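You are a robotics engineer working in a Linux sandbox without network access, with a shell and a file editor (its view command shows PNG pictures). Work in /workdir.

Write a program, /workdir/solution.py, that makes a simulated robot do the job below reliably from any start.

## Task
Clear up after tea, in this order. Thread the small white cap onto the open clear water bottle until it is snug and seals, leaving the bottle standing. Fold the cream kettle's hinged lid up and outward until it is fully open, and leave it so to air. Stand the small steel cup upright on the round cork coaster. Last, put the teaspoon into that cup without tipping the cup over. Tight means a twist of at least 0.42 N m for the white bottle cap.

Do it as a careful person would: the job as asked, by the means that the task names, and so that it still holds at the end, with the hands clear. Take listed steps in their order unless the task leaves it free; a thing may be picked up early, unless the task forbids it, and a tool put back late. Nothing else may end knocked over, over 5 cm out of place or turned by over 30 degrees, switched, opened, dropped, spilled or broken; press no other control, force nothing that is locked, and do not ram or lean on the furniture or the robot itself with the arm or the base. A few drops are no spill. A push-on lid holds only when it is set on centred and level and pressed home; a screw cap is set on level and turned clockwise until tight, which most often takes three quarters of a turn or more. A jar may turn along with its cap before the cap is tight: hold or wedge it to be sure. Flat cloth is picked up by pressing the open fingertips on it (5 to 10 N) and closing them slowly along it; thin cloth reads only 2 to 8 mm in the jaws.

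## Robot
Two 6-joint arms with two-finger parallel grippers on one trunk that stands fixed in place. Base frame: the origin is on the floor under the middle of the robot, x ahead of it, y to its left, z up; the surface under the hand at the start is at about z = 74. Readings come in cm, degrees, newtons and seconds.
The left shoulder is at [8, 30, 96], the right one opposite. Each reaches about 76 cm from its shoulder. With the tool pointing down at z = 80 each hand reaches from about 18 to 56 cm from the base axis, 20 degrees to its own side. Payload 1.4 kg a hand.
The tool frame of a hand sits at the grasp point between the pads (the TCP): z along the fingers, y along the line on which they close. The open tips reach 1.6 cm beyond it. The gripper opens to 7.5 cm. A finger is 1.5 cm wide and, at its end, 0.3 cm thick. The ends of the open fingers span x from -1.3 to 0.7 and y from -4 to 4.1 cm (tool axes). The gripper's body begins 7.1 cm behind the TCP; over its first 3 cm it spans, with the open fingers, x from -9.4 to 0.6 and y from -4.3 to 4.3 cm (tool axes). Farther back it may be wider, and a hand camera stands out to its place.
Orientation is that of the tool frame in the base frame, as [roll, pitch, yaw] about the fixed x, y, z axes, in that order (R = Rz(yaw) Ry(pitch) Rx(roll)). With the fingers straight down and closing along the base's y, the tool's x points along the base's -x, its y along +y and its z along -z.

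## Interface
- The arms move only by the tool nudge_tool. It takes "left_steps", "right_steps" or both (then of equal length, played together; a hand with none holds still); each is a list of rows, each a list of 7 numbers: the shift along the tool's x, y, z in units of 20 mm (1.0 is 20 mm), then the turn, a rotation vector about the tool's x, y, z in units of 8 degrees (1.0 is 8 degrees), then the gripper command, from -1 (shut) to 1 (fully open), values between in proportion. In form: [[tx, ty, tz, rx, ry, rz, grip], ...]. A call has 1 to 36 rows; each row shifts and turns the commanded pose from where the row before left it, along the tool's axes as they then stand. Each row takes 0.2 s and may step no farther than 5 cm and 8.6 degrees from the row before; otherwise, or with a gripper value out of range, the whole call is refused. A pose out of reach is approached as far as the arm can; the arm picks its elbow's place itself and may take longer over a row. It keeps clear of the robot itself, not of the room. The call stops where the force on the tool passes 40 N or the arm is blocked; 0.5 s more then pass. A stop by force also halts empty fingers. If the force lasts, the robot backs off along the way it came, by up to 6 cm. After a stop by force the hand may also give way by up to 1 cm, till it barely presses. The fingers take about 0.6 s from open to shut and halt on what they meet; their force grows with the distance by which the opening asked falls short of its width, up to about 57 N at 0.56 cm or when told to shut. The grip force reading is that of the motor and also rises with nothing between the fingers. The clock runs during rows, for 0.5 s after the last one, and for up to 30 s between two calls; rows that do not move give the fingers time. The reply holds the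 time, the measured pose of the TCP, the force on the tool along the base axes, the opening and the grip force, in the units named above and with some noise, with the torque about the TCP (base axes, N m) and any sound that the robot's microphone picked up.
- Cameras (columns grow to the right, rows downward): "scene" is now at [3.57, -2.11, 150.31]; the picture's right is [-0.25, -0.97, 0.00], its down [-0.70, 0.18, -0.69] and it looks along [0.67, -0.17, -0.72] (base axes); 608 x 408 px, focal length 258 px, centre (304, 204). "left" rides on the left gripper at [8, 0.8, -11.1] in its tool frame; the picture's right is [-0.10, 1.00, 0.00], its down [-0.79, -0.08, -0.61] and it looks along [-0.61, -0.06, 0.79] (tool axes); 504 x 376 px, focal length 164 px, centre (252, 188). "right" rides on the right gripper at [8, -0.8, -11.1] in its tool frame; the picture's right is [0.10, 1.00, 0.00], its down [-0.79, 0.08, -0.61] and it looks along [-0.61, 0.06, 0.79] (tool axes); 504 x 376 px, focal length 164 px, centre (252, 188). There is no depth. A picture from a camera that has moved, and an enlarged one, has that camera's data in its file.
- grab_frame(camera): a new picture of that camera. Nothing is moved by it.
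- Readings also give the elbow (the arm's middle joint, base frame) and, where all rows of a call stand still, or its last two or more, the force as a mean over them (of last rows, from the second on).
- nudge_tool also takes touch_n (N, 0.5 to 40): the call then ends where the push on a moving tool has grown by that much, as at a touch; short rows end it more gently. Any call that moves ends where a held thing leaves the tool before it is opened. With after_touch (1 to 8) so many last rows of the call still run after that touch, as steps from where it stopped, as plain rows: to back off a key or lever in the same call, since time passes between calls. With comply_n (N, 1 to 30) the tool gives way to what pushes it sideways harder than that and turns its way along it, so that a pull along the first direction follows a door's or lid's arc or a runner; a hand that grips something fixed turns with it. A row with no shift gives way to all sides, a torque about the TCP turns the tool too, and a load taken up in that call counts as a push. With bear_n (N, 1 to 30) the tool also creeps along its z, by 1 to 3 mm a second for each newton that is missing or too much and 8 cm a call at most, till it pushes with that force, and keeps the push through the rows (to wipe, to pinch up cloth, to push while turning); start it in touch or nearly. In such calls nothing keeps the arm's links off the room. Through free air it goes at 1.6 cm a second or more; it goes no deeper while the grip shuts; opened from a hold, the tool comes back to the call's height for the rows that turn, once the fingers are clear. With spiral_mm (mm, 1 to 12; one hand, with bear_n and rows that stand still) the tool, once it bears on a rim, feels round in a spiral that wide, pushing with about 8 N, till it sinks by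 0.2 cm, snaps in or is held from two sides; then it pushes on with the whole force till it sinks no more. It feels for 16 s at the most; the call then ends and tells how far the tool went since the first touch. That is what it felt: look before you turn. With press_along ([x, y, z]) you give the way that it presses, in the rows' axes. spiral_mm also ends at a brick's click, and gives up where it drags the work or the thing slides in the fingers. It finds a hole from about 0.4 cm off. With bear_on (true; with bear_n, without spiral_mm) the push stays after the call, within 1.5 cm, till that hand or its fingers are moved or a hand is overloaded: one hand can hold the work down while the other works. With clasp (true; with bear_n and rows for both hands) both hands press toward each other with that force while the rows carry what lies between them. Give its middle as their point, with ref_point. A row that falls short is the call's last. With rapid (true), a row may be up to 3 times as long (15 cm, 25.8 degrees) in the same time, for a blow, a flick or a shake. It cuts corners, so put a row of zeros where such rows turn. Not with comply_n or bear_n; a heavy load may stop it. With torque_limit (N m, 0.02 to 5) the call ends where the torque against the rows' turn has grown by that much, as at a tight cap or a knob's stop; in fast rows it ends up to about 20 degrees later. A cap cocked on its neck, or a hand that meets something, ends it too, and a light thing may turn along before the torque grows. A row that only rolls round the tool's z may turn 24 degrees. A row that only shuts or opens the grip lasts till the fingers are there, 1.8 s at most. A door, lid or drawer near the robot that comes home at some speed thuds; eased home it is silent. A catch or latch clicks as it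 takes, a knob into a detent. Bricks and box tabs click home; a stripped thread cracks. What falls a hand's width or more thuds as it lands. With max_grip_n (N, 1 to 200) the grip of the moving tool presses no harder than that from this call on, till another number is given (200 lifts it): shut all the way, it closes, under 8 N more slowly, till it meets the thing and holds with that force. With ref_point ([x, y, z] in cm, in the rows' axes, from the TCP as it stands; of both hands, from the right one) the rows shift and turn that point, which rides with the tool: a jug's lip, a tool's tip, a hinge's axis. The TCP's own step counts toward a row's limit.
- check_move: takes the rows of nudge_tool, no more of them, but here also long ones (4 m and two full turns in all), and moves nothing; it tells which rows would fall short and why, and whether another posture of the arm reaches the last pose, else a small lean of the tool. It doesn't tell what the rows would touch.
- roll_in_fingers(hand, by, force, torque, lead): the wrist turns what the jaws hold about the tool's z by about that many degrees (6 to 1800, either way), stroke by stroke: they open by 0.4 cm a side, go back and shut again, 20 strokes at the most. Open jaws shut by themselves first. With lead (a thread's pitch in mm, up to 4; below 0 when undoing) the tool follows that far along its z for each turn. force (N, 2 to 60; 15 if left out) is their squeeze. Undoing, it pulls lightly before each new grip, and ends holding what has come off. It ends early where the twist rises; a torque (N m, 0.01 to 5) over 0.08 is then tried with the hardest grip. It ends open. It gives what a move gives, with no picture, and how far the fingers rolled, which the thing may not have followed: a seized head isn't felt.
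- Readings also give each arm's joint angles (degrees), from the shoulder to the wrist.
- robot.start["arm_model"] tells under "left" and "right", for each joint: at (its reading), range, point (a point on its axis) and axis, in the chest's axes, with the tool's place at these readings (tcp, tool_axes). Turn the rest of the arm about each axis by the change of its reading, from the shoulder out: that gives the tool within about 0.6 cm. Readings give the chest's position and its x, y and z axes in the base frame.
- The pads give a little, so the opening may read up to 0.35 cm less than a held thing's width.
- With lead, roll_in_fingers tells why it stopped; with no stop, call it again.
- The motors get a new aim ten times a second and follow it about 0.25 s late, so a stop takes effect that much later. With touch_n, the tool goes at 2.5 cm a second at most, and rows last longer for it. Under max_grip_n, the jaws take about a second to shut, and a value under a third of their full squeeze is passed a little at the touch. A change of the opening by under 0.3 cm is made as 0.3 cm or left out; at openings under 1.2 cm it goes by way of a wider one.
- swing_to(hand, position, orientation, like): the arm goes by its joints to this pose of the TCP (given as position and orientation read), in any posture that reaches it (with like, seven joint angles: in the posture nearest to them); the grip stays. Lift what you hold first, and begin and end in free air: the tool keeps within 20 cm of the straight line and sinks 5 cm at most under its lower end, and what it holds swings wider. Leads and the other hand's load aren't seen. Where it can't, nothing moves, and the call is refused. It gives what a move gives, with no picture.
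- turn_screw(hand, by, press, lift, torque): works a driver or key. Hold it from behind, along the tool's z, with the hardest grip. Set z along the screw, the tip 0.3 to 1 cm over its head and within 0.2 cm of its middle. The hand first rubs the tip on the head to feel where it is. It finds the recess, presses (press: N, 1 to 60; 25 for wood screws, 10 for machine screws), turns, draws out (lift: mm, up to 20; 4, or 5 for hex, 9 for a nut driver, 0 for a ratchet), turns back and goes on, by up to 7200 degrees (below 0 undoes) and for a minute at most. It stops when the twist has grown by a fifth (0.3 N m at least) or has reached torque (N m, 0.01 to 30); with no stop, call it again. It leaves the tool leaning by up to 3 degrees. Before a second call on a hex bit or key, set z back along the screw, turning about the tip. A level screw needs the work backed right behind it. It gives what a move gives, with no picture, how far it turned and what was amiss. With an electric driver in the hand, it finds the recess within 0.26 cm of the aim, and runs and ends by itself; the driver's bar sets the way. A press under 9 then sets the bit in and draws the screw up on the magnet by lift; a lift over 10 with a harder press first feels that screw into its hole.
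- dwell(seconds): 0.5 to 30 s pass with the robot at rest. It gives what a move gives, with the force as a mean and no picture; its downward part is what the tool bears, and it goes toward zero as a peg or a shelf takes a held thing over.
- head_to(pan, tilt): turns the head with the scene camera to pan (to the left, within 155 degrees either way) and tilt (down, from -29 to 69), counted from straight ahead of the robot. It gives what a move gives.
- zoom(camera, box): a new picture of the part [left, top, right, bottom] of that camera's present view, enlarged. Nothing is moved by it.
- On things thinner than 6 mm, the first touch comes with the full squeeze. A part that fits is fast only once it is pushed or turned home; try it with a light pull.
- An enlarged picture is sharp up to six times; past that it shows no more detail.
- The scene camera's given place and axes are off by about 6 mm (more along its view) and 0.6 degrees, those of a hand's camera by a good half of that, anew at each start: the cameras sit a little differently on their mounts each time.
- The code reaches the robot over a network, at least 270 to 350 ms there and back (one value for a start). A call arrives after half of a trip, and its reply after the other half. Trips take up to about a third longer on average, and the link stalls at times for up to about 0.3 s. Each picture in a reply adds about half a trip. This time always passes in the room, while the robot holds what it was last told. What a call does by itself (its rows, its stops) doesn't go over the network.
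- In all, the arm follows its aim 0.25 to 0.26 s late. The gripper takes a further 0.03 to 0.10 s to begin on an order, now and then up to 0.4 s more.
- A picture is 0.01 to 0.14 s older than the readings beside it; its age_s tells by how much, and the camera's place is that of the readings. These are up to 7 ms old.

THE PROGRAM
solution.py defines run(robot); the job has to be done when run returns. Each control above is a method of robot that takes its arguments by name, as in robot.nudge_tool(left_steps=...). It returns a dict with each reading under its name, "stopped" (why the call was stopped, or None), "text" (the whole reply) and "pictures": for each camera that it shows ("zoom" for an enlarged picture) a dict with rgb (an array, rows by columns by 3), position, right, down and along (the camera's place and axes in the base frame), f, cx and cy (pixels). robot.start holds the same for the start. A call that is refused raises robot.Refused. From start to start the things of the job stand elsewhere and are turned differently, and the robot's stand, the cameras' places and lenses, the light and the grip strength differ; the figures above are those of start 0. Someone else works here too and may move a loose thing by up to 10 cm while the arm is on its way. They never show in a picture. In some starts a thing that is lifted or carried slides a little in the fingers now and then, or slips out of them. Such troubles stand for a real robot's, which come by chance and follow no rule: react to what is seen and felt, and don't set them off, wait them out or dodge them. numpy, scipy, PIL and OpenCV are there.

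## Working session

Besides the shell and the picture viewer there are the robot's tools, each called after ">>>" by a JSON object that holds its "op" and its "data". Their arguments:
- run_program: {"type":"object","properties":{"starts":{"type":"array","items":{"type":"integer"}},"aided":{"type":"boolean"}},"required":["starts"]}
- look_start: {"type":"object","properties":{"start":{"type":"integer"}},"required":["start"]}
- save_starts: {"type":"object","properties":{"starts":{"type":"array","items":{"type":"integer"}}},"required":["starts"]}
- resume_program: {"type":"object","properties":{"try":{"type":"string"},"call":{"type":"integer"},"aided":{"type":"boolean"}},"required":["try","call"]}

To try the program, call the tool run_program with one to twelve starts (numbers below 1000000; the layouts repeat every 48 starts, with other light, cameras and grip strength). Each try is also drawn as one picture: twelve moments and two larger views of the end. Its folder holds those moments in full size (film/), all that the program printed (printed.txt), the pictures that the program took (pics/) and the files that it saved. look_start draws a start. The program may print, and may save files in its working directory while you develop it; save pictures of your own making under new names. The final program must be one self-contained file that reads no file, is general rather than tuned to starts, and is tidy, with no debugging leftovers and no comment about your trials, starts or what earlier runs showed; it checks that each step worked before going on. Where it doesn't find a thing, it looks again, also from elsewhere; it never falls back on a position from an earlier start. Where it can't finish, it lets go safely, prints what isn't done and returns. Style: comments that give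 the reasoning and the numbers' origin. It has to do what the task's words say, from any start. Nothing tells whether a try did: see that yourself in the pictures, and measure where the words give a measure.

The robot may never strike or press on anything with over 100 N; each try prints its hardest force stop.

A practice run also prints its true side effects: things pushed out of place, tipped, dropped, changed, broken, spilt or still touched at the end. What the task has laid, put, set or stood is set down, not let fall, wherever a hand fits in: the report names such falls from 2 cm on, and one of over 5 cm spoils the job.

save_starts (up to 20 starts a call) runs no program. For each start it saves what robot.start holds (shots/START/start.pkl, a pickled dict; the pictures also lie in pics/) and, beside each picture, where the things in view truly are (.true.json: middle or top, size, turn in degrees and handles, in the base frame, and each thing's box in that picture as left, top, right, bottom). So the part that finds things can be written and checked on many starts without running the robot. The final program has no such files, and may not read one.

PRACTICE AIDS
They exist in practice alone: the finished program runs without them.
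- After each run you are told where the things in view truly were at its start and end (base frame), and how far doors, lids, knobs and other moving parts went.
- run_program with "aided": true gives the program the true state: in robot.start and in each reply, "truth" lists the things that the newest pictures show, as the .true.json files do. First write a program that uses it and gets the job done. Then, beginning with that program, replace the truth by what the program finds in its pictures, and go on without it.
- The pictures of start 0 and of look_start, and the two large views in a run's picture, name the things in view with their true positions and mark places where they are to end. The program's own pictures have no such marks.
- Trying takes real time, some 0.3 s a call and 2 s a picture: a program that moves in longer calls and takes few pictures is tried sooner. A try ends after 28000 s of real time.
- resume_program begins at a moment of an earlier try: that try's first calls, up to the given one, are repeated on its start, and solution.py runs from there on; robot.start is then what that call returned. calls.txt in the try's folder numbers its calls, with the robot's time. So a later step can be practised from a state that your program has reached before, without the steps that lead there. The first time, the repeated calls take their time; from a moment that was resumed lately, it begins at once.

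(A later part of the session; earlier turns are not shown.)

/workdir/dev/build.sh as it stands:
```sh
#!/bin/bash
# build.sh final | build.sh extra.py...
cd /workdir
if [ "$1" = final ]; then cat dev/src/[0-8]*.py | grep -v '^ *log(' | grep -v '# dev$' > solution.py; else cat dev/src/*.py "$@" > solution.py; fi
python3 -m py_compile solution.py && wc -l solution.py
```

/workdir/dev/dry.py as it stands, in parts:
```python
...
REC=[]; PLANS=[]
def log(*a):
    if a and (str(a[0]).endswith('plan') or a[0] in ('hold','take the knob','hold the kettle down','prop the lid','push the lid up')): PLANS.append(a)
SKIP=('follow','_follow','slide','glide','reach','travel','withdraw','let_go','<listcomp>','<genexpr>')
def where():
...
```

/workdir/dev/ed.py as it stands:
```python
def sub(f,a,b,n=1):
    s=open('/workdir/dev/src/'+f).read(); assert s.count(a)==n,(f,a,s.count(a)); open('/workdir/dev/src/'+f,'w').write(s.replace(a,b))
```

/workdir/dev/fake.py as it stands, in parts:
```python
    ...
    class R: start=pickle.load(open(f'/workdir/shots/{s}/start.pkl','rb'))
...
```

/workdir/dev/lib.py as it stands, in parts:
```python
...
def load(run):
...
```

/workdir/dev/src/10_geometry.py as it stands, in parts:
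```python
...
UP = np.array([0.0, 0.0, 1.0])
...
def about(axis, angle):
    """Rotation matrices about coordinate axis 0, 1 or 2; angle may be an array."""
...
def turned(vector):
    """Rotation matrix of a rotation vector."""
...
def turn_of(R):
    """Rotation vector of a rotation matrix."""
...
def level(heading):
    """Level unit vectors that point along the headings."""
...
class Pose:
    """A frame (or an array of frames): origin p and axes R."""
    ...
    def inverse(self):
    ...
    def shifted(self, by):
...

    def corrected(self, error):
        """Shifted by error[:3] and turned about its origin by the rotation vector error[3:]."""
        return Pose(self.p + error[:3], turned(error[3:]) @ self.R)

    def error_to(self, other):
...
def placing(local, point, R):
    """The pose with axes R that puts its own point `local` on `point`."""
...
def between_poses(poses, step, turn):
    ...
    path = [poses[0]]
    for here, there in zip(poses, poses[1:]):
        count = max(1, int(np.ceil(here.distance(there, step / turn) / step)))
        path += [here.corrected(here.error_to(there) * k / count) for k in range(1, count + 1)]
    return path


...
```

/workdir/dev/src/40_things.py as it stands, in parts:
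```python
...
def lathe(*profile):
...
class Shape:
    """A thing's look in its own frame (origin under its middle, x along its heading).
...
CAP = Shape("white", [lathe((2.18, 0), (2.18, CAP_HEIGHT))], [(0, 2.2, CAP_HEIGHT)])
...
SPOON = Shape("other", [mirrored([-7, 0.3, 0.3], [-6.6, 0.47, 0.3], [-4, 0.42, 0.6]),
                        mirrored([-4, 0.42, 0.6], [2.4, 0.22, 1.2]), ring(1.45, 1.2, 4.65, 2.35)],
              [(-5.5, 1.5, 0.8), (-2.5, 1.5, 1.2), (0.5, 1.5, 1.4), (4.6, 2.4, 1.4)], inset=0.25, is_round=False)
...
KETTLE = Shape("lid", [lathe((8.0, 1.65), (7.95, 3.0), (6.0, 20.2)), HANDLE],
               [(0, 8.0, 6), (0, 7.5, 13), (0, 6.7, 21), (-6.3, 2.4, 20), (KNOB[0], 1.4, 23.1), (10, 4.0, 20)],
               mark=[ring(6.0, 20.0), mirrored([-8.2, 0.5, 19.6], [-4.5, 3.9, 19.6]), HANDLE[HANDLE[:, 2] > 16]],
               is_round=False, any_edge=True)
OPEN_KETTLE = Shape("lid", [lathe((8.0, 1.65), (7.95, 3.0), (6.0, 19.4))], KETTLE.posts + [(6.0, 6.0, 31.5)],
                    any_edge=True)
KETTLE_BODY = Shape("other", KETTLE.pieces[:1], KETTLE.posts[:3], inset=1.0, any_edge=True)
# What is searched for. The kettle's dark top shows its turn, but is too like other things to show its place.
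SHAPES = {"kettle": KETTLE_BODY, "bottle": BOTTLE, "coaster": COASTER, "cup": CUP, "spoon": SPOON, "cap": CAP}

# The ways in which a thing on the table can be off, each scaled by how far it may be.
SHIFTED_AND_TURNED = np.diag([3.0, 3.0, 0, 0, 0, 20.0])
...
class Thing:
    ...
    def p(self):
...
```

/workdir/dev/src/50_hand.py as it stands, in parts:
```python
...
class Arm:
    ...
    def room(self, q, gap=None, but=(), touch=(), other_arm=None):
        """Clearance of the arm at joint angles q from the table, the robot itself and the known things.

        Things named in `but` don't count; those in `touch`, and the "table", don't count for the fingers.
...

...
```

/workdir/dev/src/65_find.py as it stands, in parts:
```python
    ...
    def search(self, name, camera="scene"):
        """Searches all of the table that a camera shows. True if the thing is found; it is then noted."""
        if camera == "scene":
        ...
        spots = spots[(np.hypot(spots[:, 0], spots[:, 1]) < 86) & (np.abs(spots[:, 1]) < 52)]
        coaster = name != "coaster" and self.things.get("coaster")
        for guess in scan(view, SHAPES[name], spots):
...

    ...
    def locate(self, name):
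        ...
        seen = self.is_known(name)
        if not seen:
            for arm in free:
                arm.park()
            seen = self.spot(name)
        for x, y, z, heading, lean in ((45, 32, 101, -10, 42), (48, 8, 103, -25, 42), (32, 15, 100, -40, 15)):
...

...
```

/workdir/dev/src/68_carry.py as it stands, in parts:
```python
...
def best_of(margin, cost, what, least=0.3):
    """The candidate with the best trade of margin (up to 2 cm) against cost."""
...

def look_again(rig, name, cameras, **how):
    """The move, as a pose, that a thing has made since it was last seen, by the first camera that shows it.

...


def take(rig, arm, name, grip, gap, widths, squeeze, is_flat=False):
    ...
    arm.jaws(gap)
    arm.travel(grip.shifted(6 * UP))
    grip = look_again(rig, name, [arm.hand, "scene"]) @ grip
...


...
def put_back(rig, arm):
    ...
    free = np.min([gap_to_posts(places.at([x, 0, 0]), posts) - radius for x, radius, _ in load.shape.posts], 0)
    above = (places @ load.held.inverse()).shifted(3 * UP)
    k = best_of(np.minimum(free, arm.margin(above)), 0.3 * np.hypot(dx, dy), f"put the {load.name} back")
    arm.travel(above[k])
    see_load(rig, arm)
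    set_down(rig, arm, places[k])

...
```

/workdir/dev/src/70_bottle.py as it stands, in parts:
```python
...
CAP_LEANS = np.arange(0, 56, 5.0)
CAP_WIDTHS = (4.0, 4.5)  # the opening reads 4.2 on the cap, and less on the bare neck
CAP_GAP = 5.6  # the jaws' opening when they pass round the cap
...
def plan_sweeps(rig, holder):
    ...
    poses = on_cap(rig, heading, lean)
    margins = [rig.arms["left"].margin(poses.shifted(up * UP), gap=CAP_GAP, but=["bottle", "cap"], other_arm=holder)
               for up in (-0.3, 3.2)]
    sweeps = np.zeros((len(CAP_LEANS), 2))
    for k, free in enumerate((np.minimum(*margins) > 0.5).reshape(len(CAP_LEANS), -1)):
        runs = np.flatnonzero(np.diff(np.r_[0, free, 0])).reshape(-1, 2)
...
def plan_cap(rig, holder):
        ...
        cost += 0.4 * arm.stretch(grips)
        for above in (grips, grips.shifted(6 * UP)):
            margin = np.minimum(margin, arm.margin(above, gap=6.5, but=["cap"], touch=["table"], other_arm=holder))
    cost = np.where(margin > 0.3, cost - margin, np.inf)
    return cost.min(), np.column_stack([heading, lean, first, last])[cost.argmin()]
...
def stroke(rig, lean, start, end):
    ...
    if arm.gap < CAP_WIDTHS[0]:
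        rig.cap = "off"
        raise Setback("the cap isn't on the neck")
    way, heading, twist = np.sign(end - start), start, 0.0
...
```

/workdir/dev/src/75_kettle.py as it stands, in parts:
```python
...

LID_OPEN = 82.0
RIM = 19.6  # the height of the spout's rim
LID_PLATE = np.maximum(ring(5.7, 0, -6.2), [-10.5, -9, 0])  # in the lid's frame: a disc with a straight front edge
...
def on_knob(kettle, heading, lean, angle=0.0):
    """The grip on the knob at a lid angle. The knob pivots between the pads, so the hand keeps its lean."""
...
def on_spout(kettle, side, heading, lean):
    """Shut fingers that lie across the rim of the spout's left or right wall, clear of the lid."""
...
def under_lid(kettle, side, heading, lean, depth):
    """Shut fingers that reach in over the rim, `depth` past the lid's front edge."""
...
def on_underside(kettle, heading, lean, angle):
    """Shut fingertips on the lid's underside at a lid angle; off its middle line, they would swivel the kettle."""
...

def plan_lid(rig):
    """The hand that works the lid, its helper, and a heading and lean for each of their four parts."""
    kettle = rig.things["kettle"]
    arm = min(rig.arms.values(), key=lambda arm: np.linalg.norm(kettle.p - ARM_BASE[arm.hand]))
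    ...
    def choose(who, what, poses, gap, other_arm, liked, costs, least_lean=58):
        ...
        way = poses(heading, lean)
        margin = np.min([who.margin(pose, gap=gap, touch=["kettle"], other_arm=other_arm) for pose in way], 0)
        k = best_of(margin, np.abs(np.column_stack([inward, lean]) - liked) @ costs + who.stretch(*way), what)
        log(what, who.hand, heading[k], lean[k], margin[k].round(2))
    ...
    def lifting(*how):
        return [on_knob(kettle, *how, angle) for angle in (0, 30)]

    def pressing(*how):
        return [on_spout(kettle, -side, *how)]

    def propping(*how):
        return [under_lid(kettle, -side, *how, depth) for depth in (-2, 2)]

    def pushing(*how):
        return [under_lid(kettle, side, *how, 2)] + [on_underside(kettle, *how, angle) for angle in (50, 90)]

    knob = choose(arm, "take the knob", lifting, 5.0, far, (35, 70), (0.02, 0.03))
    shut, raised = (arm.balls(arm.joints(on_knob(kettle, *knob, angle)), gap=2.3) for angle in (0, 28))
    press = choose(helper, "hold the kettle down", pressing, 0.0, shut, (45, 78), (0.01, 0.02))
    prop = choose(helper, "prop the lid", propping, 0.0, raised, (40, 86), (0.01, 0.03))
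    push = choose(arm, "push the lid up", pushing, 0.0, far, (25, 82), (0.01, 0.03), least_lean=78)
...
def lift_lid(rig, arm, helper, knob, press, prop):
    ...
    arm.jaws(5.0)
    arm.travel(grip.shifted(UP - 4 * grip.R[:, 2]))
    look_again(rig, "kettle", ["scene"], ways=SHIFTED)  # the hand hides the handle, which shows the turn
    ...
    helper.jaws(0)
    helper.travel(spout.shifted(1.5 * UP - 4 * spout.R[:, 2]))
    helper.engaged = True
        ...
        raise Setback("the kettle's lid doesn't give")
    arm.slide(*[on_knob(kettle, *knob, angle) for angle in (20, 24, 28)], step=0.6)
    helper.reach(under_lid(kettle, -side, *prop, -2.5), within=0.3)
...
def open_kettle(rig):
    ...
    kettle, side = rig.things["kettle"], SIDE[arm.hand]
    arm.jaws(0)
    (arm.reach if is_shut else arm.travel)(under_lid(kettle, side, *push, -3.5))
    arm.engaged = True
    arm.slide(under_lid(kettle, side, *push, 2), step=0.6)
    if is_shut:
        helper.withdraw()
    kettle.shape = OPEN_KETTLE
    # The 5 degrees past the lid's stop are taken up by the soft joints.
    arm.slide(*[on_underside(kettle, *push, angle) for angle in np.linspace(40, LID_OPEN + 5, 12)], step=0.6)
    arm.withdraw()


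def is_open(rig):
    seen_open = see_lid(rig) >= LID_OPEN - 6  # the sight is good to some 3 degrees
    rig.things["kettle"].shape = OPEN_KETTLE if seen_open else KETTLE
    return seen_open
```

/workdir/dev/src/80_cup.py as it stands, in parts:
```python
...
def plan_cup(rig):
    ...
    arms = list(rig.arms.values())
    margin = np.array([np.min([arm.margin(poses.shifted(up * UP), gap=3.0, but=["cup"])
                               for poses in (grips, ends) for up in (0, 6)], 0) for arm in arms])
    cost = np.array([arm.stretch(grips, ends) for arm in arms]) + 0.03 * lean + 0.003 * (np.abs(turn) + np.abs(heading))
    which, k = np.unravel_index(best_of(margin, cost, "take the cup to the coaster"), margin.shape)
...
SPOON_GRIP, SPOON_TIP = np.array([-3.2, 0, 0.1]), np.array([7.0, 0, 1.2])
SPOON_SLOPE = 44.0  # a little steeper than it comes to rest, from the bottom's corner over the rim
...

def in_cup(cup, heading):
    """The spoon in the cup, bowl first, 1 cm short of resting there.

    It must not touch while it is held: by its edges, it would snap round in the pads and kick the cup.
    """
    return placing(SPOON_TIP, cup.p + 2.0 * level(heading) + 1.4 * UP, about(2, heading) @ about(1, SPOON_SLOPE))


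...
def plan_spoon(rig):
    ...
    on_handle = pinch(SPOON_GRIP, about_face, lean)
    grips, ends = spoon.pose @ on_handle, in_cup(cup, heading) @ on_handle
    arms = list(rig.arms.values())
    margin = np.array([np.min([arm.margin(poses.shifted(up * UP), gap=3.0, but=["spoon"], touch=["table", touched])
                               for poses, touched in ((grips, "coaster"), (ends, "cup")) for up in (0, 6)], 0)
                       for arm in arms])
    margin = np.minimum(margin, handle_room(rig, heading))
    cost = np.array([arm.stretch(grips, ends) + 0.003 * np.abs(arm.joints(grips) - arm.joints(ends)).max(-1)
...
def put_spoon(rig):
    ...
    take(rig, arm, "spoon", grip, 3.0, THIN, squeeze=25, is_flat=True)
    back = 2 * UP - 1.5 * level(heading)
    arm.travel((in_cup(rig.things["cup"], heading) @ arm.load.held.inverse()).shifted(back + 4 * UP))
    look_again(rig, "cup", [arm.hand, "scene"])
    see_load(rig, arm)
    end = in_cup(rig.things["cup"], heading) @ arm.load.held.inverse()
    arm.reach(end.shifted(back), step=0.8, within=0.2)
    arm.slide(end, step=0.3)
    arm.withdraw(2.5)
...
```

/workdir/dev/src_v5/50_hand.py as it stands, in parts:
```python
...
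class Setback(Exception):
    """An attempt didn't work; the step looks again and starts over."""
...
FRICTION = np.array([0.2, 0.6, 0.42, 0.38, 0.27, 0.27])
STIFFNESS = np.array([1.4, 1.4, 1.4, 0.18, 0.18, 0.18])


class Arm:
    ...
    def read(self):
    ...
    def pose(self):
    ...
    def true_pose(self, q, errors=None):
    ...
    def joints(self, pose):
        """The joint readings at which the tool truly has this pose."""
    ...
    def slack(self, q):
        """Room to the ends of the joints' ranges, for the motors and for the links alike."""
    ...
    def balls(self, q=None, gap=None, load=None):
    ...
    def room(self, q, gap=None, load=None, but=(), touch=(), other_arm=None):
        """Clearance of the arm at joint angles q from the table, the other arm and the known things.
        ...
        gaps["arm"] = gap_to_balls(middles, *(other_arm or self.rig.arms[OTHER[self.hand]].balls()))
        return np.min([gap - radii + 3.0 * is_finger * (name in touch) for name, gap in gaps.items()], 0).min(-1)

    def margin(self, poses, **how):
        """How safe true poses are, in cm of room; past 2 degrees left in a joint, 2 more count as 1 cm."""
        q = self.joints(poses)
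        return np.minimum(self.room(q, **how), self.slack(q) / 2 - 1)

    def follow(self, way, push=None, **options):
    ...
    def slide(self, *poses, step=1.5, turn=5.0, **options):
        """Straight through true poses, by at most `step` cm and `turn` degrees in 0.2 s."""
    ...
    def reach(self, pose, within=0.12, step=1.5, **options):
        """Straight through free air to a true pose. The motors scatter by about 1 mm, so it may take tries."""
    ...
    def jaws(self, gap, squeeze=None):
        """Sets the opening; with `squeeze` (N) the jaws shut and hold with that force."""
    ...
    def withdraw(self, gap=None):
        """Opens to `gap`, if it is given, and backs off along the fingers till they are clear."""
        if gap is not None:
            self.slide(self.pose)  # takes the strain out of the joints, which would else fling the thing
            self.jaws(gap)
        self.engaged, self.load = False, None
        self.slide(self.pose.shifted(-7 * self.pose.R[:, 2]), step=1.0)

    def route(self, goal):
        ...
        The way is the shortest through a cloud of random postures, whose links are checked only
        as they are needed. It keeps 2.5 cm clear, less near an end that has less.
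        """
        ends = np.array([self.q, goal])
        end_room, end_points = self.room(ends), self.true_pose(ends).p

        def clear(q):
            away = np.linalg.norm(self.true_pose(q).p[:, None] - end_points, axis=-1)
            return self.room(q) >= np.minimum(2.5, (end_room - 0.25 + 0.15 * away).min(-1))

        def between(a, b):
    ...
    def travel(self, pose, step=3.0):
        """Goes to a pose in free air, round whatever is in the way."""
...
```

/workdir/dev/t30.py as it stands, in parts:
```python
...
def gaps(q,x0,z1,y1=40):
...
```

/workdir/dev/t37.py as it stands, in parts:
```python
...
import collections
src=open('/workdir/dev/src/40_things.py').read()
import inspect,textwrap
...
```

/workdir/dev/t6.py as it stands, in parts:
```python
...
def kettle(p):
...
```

View /tmp/m.png

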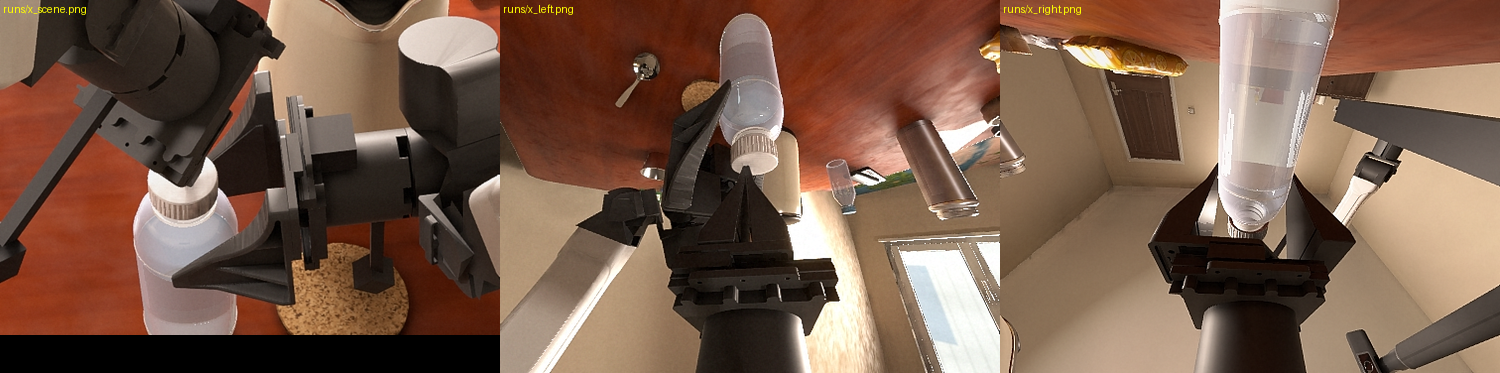

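```bash
cd /workdir && cp dev/final_v15.py solution.py && diff -rq dev/src dev/src_v15; cat > /tmp/e1.py <<'EOF'
exec(open('/workdir/dev/ed.py').read())
# geometry
sub('10_geometry.py','''    def corrected(self, error):''','''    def backed(self, by):
        return Pose(self.p - by * self.R[..., 2], self.R)

    def toward(self, other, share):
        """That share of the straight way to another pose."""
        return Pose(self.p + share * (other.p - self.p), turned(share * turn_of(other.R @ self.R.T)) @ self.R)

    def corrected(self, error):''')
sub('10_geometry.py','''[here.corrected(here.error_to(there) * k / count) for k in range(1, count + 1)]''','''[here.toward(there, k / count) for k in range(1, count + 1)]''')
# arm
sub('50_hand.py','''STIFFNESS = np.array([1.4, 1.4, 1.4, 0.18, 0.18, 0.18])
''','''STIFFNESS = np.array([1.4, 1.4, 1.4, 0.18, 0.18, 0.18])
HOVER, RETREAT = 6.0, 7.0  # a hand comes to its work from so far above, and leaves so far back along its fingers
''')
sub('50_hand.py','''        """Clearance of the arm at joint angles q from the table, the robot itself and the known things.
''','''        """Clearance of the arm at joint angles q from each known thing, the table and the robot itself.
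''')
sub('50_hand.py','''        return np.min([gap - radii + 3.0 * is_finger * (name in touch) for name, gap in gaps.items()], 0).min(-1)

    def margin(self, poses, **how):
        """How safe true poses are, in cm of room; past 2 degrees left in a joint, 2 more count as 1 cm."""
        q = self.joints(poses)
        return np.minimum(self.room(q, **how), self.slack(q) / 2 - 1)
''','''        return np.stack([(gap - radii + 3.0 * is_finger * (name in touch)).min(-1) for name, gap in gaps.items()], -1)

    def margin(self, *poses, **how):
        """How safe a way through true poses is, in cm of room; past 2 degrees left in a joint, 2 more count as 1 cm."""
        way = [self.joints(pose) for pose in poses]
        return np.min([np.minimum(self.room(q, **how).min(-1), self.slack(q) / 2 - 1) for q in way], 0)
''')
sub('50_hand.py','''self.slide(self.pose.shifted(-7 * self.pose.R[:, 2]), step=1.0)''','''self.slide(self.pose.backed(RETREAT), step=1.0)''')
sub('50_hand.py','''        as they are needed. It keeps 2.5 cm clear, less near an end that has less.
        """
        ends = np.array([self.q, goal])
        end_room, end_points = self.room(ends), self.true_pose(ends).p

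        def clear(q):
            away = np.linalg.norm(self.true_pose(q).p[:, None] - end_points, axis=-1)
            return self.room(q) >= np.minimum(2.5, (end_room - 0.25 + 0.15 * away).min(-1))
''','''        as they are needed. It keeps 2.5 cm clear, less near an end that has less; but under
        1 cm only from the very thing that is so near there.
        """
        ends = np.array([self.q, goal])
        end_room, end_points = self.room(ends), self.true_pose(ends).p
        end_room = np.maximum(end_room.min(-1, keepdims=True), np.minimum(end_room, 1.25))

        def clear(q):
            away = np.linalg.norm(self.true_pose(q).p[:, None] - end_points, axis=-1, keepdims=True)
            return (self.room(q) >= np.minimum(2.5, (end_room - 0.25 + 0.15 * away).min(1))).all(-1)
''')
# carry
sub('68_carry.py','''def look_again(rig''','''def visit(grip):
    """The poses of a hand that comes down to a grip and backs out of it again."""
    return grip.shifted(HOVER * UP), grip, grip.backed(RETREAT)


def look_again(rig''')
sub('68_carry.py','''arm.travel(grip.shifted(6 * UP))''','''arm.travel(grip.shifted(HOVER * UP))''')
sub('68_carry.py','''    above = (places @ load.held.inverse()).shifted(3 * UP)
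    k = best_of(np.minimum(free, arm.margin(above)), 0.3 * np.hypot(dx, dy), f"put the {load.name} back")
    arm.travel(above[k])
''','''    ends = places @ load.held.inverse()
    free = np.minimum(free, arm.margin(ends.shifted(3 * UP), ends.backed(RETREAT)))
    k = best_of(free, 0.3 * np.hypot(dx, dy), f"put the {load.name} back")
    arm.travel(ends[k].shifted(3 * UP))
''')
# bottle
sub('70_bottle.py','''    margins = [rig.arms["left"].margin(poses.shifted(up * UP), gap=CAP_GAP, but=["bottle", "cap"], other_arm=holder)
               for up in (-0.3, 3.2)]
''','''    margin = rig.arms["left"].margin(poses.shifted(-0.3 * UP), poses.shifted(3.2 * UP),
                                     gap=CAP_GAP, but=["bottle", "cap"], other_arm=holder)
''')
sub('70_bottle.py','''(np.minimum(*margins) > 0.5)''','''(margin > 0.5)''')
sub('70_bottle.py','''        for above in (grips, grips.shifted(6 * UP)):
            margin = np.minimum(margin, arm.margin(above, gap=6.5, but=["cap"], touch=["table"], other_arm=holder))
''','''        margin = np.minimum(margin, arm.margin(*visit(grips), gap=6.5, but=["cap"], touch=["table"], other_arm=holder))
''')
sub('70_bottle.py','''CAP_WIDTHS = (4.0, 4.5)  # the opening reads 4.2 on the cap, and less on the bare neck''','''CAP_WIDTHS = (4.0, 4.5)  # the opening reads 4.2 on the cap''')
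sub('70_bottle.py','''        rig.cap = "off"
        raise Setback("the cap isn't on the neck")''','''        rig.cap = "off" if arm.gap > 3.0 else "on"  # the jaws are on the bare neck, or have missed the bottle
        raise Setback("the cap isn't between the fingers")''')
# kettle
sub('75_kettle.py','''        margin = np.min([who.margin(pose, gap=gap, touch=["kettle"], other_arm=other_arm) for pose in way], 0)
''','''        margin = who.margin(*way, gap=gap, touch=["kettle"], other_arm=other_arm)
''')
sub('75_kettle.py','''        return [on_knob(kettle, *how, angle) for angle in (0, 30)]

    def pressing(*how):
        return [on_spout(kettle, -side, *how)]

    def propping(*how):
        return [under_lid(kettle, -side, *how, depth) for depth in (-2, 2)]

    def pushing(*how):
        return [under_lid(kettle, side, *how, 2)] + [on_underside(kettle, *how, angle) for angle in (50, 90)]
''','''        shut, raised = (on_knob(kettle, *how, angle) for angle in (0, LID_AJAR))
        return [short_of(shut), shut, raised, raised.backed(RETREAT)]

    def pressing(*how):
        spout = on_spout(kettle, -side, *how)
        return [short_of(spout), spout]

    def propping(*how):
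        before, under = (under_lid(kettle, -side, *how, depth) for depth in (-2.5, 2))
        turning = [on_spout(kettle, -side, *press).toward(before, share) for share in np.linspace(0.2, 1, 5)]
        return turning + [under, under.backed(RETREAT)]

    def pushing(*how):
        before, under = (under_lid(kettle, side, *how, depth) for depth in (-3.5, 2))
        half, full = (on_underside(kettle, *how, angle) for angle in (45, 90))
        return [before.shifted(HOVER * UP), before, under, half, full, full.backed(RETREAT)]
''')
sub('75_kettle.py','''def plan_lid(rig):
    """The hand that works the lid, its helper, and a heading and lean for each of their four parts."""
''','''def short_of(pose):
    """Where a hand waits, clear of the kettle, before it moves in."""
    return pose.backed(4).shifted(1.5 * UP)


def plan_lid(rig):
    """The hand that works the lid, its helper, and a heading and lean for each of their four parts.

    Each part is checked with its ways in and out: a level hand's camera hangs lower than the bottle's cap.
    """
''')
sub('75_kettle.py','''LID_OPEN = 82.0
''','''LID_OPEN, LID_AJAR = 82.0, 28.0
''')
sub('75_kettle.py','''gap=2.3) for angle in (0, 28))''','''gap=2.3) for angle in (0, LID_AJAR))''')
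sub('75_kettle.py','''    shut, raised = (arm.balls(''','''    low, high = (arm.balls(''')
sub('75_kettle.py','''pressing, 0.0, shut,''','''pressing, 0.0, low,''')
sub('75_kettle.py','''propping, 0.0, raised,''','''propping, 0.0, high,''')
sub('75_kettle.py','''arm.travel(grip.shifted(UP - 4 * grip.R[:, 2]))''','''arm.travel(short_of(grip))''')
sub('75_kettle.py','''helper.travel(spout.shifted(1.5 * UP - 4 * spout.R[:, 2]))''','''helper.travel(short_of(spout))''')
sub('75_kettle.py','''for angle in (20, 24, 28)]''','''for angle in (20, 24, LID_AJAR)]''')
sub('75_kettle.py','''    arm.jaws(0)
    (arm.reach if is_shut else arm.travel)(under_lid(kettle, side, *push, -3.5))
    arm.engaged = True
    arm.slide(under_lid(kettle, side, *push, 2), step=0.6)
    if is_shut:
        helper.withdraw()
    kettle.shape = OPEN_KETTLE
''','''    kettle.shape = OPEN_KETTLE
    before, under = (under_lid(kettle, side, *push, depth) for depth in (-3.5, 2))
    arm.jaws(0)
    arm.travel(before.shifted(HOVER * UP), step=1.5)
    arm.reach(before)
    arm.engaged = True
    arm.slide(under, step=0.6)
    if is_shut:
        helper.withdraw()
''')
sub('40_things.py','''OPEN_KETTLE = Shape("lid", [lathe((8.0, 1.65), (7.95, 3.0), (6.0, 19.4))], KETTLE.posts + [(6.0, 6.0, 31.5)],
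                    any_edge=True)''','''OPEN_KETTLE = Shape("lid", [lathe((8.0, 1.65), (7.95, 3.0), (6.0, 19.4))],
                    KETTLE.posts + [(0.5, 4.5, 25.5), (6.0, 6.0, 31.5)], any_edge=True)  # the lid ajar, and upright''')
# cup and spoon
sub('80_cup.py','''    margin = np.array([np.min([arm.margin(poses.shifted(up * UP), gap=3.0, but=["cup"])
                               for poses in (grips, ends) for up in (0, 6)], 0) for arm in arms])
''','''    margin = np.array([arm.margin(*visit(grips), *visit(ends), gap=3.0, but=["cup"]) for arm in arms])
''')
sub('80_cup.py','''def in_cup(cup, heading):
    """The spoon in the cup, bowl first, 1 cm short of resting there.
''','''def into_cup(cup, heading):
    """The spoon's way, bowl first: above the cup, within its rim, and 1 cm short of resting there.
''')
sub('80_cup.py','''    return placing(SPOON_TIP, cup.p + 2.0 * level(heading) + 1.4 * UP, about(2, heading) @ about(1, SPOON_SLOPE))
''','''    R = about(2, heading) @ about(1, SPOON_SLOPE)
    return [placing(SPOON_TIP, cup.p + ahead * level(heading) + up * UP, R)
            for ahead, up in ((0.5, 1.4 + HOVER), (0.5, 3.4), (2.0, 1.4))]
''')
sub('80_cup.py','''    grips, ends = spoon.pose @ on_handle, in_cup(cup, heading) @ on_handle
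    arms = list(rig.arms.values())
    margin = np.array([np.min([arm.margin(poses.shifted(up * UP), gap=3.0, but=["spoon"], touch=["table", touched])
                               for poses, touched in ((grips, "coaster"), (ends, "cup")) for up in (0, 6)], 0)
                       for arm in arms])
''','''    grips, above, within, ends = (pose @ on_handle for pose in (spoon.pose, *into_cup(cup, heading)))
    ways = {"coaster": visit(grips), "cup": (above, within, ends, ends.backed(RETREAT))}  # by what the fingers may touch
    arms = list(rig.arms.values())
    margin = np.array([np.min([arm.margin(*way, gap=3.0, but=["spoon"], touch=["table", near])
                               for near, way in ways.items()], 0) for arm in arms])
''')
sub('80_cup.py','''    back = 2 * UP - 1.5 * level(heading)
    arm.travel((in_cup(rig.things["cup"], heading) @ arm.load.held.inverse()).shifted(back + 4 * UP))
''','''    arm.travel(into_cup(rig.things["cup"], heading)[0] @ arm.load.held.inverse())
''')
sub('80_cup.py','''    end = in_cup(rig.things["cup"], heading) @ arm.load.held.inverse()
    arm.reach(end.shifted(back), step=0.8, within=0.2)
''','''    _, within, end = (pose @ arm.load.held.inverse() for pose in into_cup(rig.things["cup"], heading))
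    arm.reach(within, step=0.8, within=0.2)
''')
sub('80_cup.py','_, within, end','_, inside, end'); sub('80_cup.py','arm.reach(within,','arm.reach(inside,')
sub('80_cup.py','above, within, ends','above, inside, ends',2)
# finding
sub('40_things.py','''"spoon": SPOON, "cap": CAP}
''','''"spoon": SPOON, "cap": CAP}
CARRIED = ("cap", "cup", "spoon")  # these may fall and roll; the others are moved by 10 cm at the most
''')
sub('65_find.py','''        coaster = name != "coaster"''','''        if name in self.things and name not in CARRIED:  # farther off, it would be something like it
            spots = spots[np.linalg.norm(spots - self.things[name].p, axis=1) < 13]
        coaster = name != "coaster"''')
sub('65_find.py','''        if not seen:
            self.things.pop(name, None)
            raise Setback''','''        if not seen:
            if name in CARRIED:
                self.things.pop(name, None)
            raise Setback''')
sub('65_find.py','''"""Searches all of the table that a camera shows.''','''"""Searches the table as far as a camera shows it.''')
EOF
python3 /tmp/e1.py && grep -n "\.room(" dev/src/*.py dev/dry.py dev/fake.py; cat dev/src/[0-8]*.py | grep -v '^ *log(' | awk 'length>120'; cp /tmp/dry.pkl /tmp/dry15.pkl 2>/dev/null; ls shots | wc -l; nproc
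```

```text
dev/src/50_hand.py:118:        return np.min([np.minimum(self.room(q, **how).min(-1), self.slack(q) / 2 - 1) for q in way], 0)
dev/src/50_hand.py:240:        end_room, end_points = self.room(ends), self.true_pose(ends).p
dev/src/50_hand.py:245:            return (self.room(q) >= np.minimum(2.5, (end_room - 0.25 + 0.15 * away).min(1))).all(-1)
    ways = {"coaster": visit(grips), "cup": (above, inside, ends, ends.backed(RETREAT))}  # by what the fingers may touch
48
2
```

```bash
cd /workdir && python3 - <<'EOF'
exec(open('/workdir/dev/ed.py').read())
sub('80_cup.py','  # by what the fingers may touch','  # by what the fingers get near')
EOF
export OMP_NUM_THREADS=1 OPENBLAS_NUM_THREADS=1; time python3 dev/dry.py 0 47 3
```

```text
(15, 0) ['screw the ca: there is no safe way to hold the bottle and cap it']
(15, 1) ['screw the ca: there is no safe way to hold the bottle and cap it']
(15, 2) ['screw the ca: there is no safe way to hold the bottle and cap it']
(27, 1) ['screw the ca: there is no safe way to hold the bottle and cap it']
cap_bottle: arm.withdraw()                                                       slack     25/140  -7.5@21.2 -6.8@37.0 -6.6@37.1 -5.5@37.2
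clear_han>park: self.travel(pose)                                                slack     21/144  -7.1@21.2 -6.1@37.0 -5.8@37.1 -4.8@37.2
mean time 6.414951062864727
real	7m46.697s
user	14m46.905s
sys	0m25.663s
```

```bash
cd /workdir && python3 - <<'EOF'
exec(open('/workdir/dev/ed.py').read())
sub('50_hand.py','''        """Opens to `gap`, if it is given, and backs off along the fingers till they are clear."""''',
'''        """Opens to `gap`, if it is given, and backs off along the fingers till they are clear.

        After a setback, something may stand behind the hand; it then rises instead.
        """''')
sub('50_hand.py','''        self.slide(self.pose.backed(RETREAT), step=1.0)''','''        back, up = self.pose.backed(RETREAT), self.pose.shifted(HOVER * UP)
        ways = (self.pose.toward(end, np.array([[0.5], [1.0]])) for end in (back, up))
        behind, above = (self.room(self.joints(way), touch=self.rig.things).min() for way in ways)
        log("withdraw", self.hand, behind, above)
        self.slide(up if behind < min(above - 1.0, -0.2) else back, step=1.0)''')
sub('68_carry.py','''def visit(grip):
    """The poses of a hand that comes down to a grip and backs out of it again."""
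    return grip.shifted(HOVER * UP), grip, grip.backed(RETREAT)
''','''def from_above(pose):
    return pose.shifted(HOVER * UP), pose
''')
sub('70_bottle.py','''        margin = np.minimum(margin, arm.margin(*visit(grips), gap=6.5, but=["cap"], touch=["table"], other_arm=holder))
''','''        taking = arm.margin(*from_above(grips), gap=6.5, but=["cap"], touch=["table"], other_arm=holder)
        margin = np.minimum(margin, taking)
''')
sub('80_cup.py','''    margin = np.array([arm.margin(*visit(grips), *visit(ends), gap=3.0, but=["cup"]) for arm in arms])
''','''    way = (*from_above(grips), *from_above(ends), ends.backed(RETREAT))
    margin = np.array([arm.margin(*way, gap=3.0, but=["cup"]) for arm in arms])
''')
sub('80_cup.py','''    ways = {"coaster": visit(grips), "cup": (above, inside, ends, ends.backed(RETREAT))}  # by what the fingers get near
''','''    ways = (from_above(grips), "coaster"), ((above, inside, ends, ends.backed(RETREAT)), "cup")
''')
sub('80_cup.py','for near, way in ways.items()','for way, near in ways')
s=open('dev/dry.py').read()
s=s.replace("def log(*a):\n","def log(*a):\n    if a and a[0]=='withdraw': REC.append((where(),'behind',a[2],a[2]))\n")
open('dev/dry.py','w').write(s)
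EOF
cat dev/src/[0-8]*.py | grep -v '^ *log(' | awk 'length>120'
export OMP_NUM_THREADS=1 OPENBLAS_NUM_THREADS=1; time python3 dev/dry.py 0 47 3
```

```text
cap_bottle: arm.withdraw()                                                       slack     25/144  -7.5@21.2 -6.8@37.0 -6.6@37.1 -5.3@27.2
clear_han>park: self.travel(pose)                                                slack     21/144  -7.1@21.2 -6.1@37.0 -5.8@37.1 -4.6@37.2
mean time 5.5043818023469715
real	6m40.876s
user	12m41.587s
sys	0m22.831s
```

```bash
cd /workdir && cp /tmp/dry.pkl /tmp/dry16.pkl && python3 - <<'EOF'
import pickle
R=pickle.load(open('/tmp/dry.pkl','rb'))
for job,best,fails,plans,t in R:
    if job[1]==0:
        k=[p for p in plans if p[0] in ('take the knob','hold the kettle down','prop the lid','push the lid up')]
        o=[p for p in plans if str(p[0]).endswith('plan')]
        print(job[0],k[0][1][0],' | '.join(f'{p[2]:.0f},{p[3]:.0f},{p[4]:.1f}' for p in k),'||',' '.join(f'{p[-1]:.1f}' for p in o))
EOF
dev/build.sh; python3 dev/lint.py
export OMP_NUM_THREADS=1 OPENBLAS_NUM_THREADS=1; cp -r dev/src dev/src_v16a; (nice python3 dev/dry.py 0 47 3 cap,cup,spoon > /tmp/dry_moved.txt 2>&1 &)
```

```text
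0 r 35,70,3.3 | -65,78,0.9 | -60,86,2.0 | 35,82,2.0 || 2.1 1.9
1 l -35,70,3.3 | 45,78,0.9 | 40,86,2.1 | -35,82,2.0 || 2.4 3.1
2 r 35,70,3.3 | -45,78,0.9 | -25,86,2.1 | 35,82,2.0 || 2.9 3.0
3 l -35,70,2.7 | 40,78,0.9 | 35,86,2.1 | -25,78,1.9 || 2.9 2.7
4 l -35,70,3.3 | 45,78,0.9 | 40,86,2.1 | -35,82,2.0 || 2.3 2.0
5 r 35,70,3.3 | -55,78,1.0 | -55,86,2.0 | 35,82,2.0 || 2.3 2.0
6 r 35,70,3.3 | -45,78,0.9 | -30,86,2.1 | 30,82,1.7 || 2.9 2.1
7 r 35,70,3.3 | -45,78,0.9 | -40,86,2.1 | 35,82,2.0 || 2.9 0.8
8 r 35,70,3.3 | -45,78,0.9 | -40,86,2.1 | 35,82,2.0 || 2.6 2.5
9 r 35,70,3.3 | -45,78,0.9 | -40,86,2.1 | 35,82,2.0 || 2.4 3.0
10 r 35,70,3.3 | -45,78,0.9 | -40,86,2.1 | 35,82,2.0 || 2.9 1.7
11 r 35,70,3.3 | -45,78,0.9 | -40,86,2.1 | 35,82,2.0 || 2.9 2.5
12 l -35,70,3.3 | 45,78,0.9 | 40,86,2.1 | -35,82,2.0 || 2.9 2.8
13 r 35,74,3.1 | -50,78,0.8 | -50,86,2.0 | 30,82,1.7 || 2.7 1.6
14 r 35,70,3.3 | -45,78,0.9 | -40,86,2.1 | 35,82,2.0 || 2.9 2.3
15 r 35,70,3.3 | -45,78,0.9 | -40,86,2.1 | 35,82,2.0 || 2.9 3.0
16 r 35,70,3.3 | -45,78,0.9 | -40,86,2.1 | 35,82,2.0 || 2.5 3.1
17 r 35,70,3.3 | -45,78,0.9 | -40,86,2.1 | 35,82,2.0 || 2.2 2.3
18 r 35,70,3.3 | -45,78,0.9 | -35,86,2.1 | 30,82,1.7 || 2.9 2.7
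19 r 35,70,3.3 | -40,78,0.9 | -25,86,2.1 | 35,82,2.0 || 2.9 1.2
20 r 35,70,3.3 | -75,78,0.8 | -75,86,1.9 | 35,82,2.0 || 2.8 2.4
21 l -30,70,1.9 | 45,82,0.9 | 35,86,2.1 | -75,82,2.0 || 2.9 2.0
22 r 35,70,3.3 | -35,82,0.9 | -15,86,2.0 | 35,82,2.0 || 2.0 2.1
23 r 35,70,3.3 | -45,78,0.9 | -40,86,2.1 | 35,82,2.0 || 2.3 2.2
24 r 35,70,3.3 | -55,78,1.0 | -55,86,2.0 | 35,82,2.0 || 2.2 2.0
25 r 35,70,3.3 | -45,78,0.9 | -40,86,2.1 | 35,82,2.0 || 2.4 2.1
26 r 35,70,3.3 | -45,78,0.9 | -40,86,2.1 | 35,82,2.0 || 2.5 2.9
27 r 35,70,3.3 | -45,78,0.9 | -40,86,2.1 | 35,82,2.0 || 2.7 3.0
28 r 35,70,3.3 | -45,78,0.9 | -40,86,2.1 | 35,82,2.0 || 2.9 2.1
29 l -35,70,3.3 | 45,78,0.9 | 40,86,2.1 | -35,82,2.0 || 2.9 1.6
30 r 35,70,3.3 | -45,78,0.9 | -30,86,2.0 | 35,82,2.0 || 2.9 2.8
31 r 35,70,3.3 | -70,78,0.9 | -75,86,1.9 | 35,82,2.0 || 2.6 2.4
32 r 35,70,3.3 | -45,78,0.9 | -30,86,2.1 | 35,82,2.0 || 2.9 2.0
33 l -35,70,3.3 | 45,78,0.9 | 40,86,2.1 | -35,82,2.0 || 2.0 2.7
34 r 35,70,3.3 | -45,78,0.9 | -40,86,2.1 | 35,82,2.0 || 2.3 2.5
35 r 35,70,3.3 | -45,78,0.9 | -40,86,2.1 | 35,82,2.0 || 2.3 1.9
36 r 35,70,3.3 | -45,78,0.9 | -40,86,2.1 | 35,82,2.0 || 2.9 3.1
37 r 35,70,3.3 | -40,78,0.9 | -25,86,2.1 | 35,82,2.0 || 2.9 2.7
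38 r 35,70,3.3 | -45,78,0.9 | -40,86,2.1 | 35,82,2.0 || 2.2 3.1
39 r 35,70,3.3 | -45,78,0.9 | -30,86,2.1 | 35,82,2.0 || 2.6 2.1
40 r 35,70,3.3 | -45,78,0.9 | -40,86,2.1 | 35,82,2.0 || 2.9 1.1
41 r 35,70,3.3 | -65,78,0.9 | -70,86,1.9 | 35,82,2.0 || 2.9 3.1
42 r 35,70,3.3 | -45,78,0.9 | -30,86,2.1 | 35,82,2.0 || 2.9 3.0
43 r 35,70,3.3 | -55,78,1.0 | -55,86,2.0 | 35,82,2.0 || 2.8 1.4
44 r 35,70,3.3 | -45,78,0.9 | -40,86,2.1 | 35,82,2.0 || 2.9 2.9
45 r 35,70,3.3 | -70,82,1.0 | -65,86,2.0 | 35,82,2.0 || 2.9 1.7
46 r 35,70,3.3 | -45,78,0.9 | -40,86,2.1 | 35,82,2.0 || 2.8 1.3
47 r 35,70,3.3 | -45,78,0.9 | -40,86,2.1 | 35,82,2.0 || 2.9 2.0
1921 solution.py
unused import time
undefined []
line 1216 158
line 1343 195
line 1356 122
line 1432 142
line 1875 121
line 1887 163
line 1889 275
line 1903 163
line 1909 249
line 1910 210
line 1915 179
line 1916 140
line 1917 131
```

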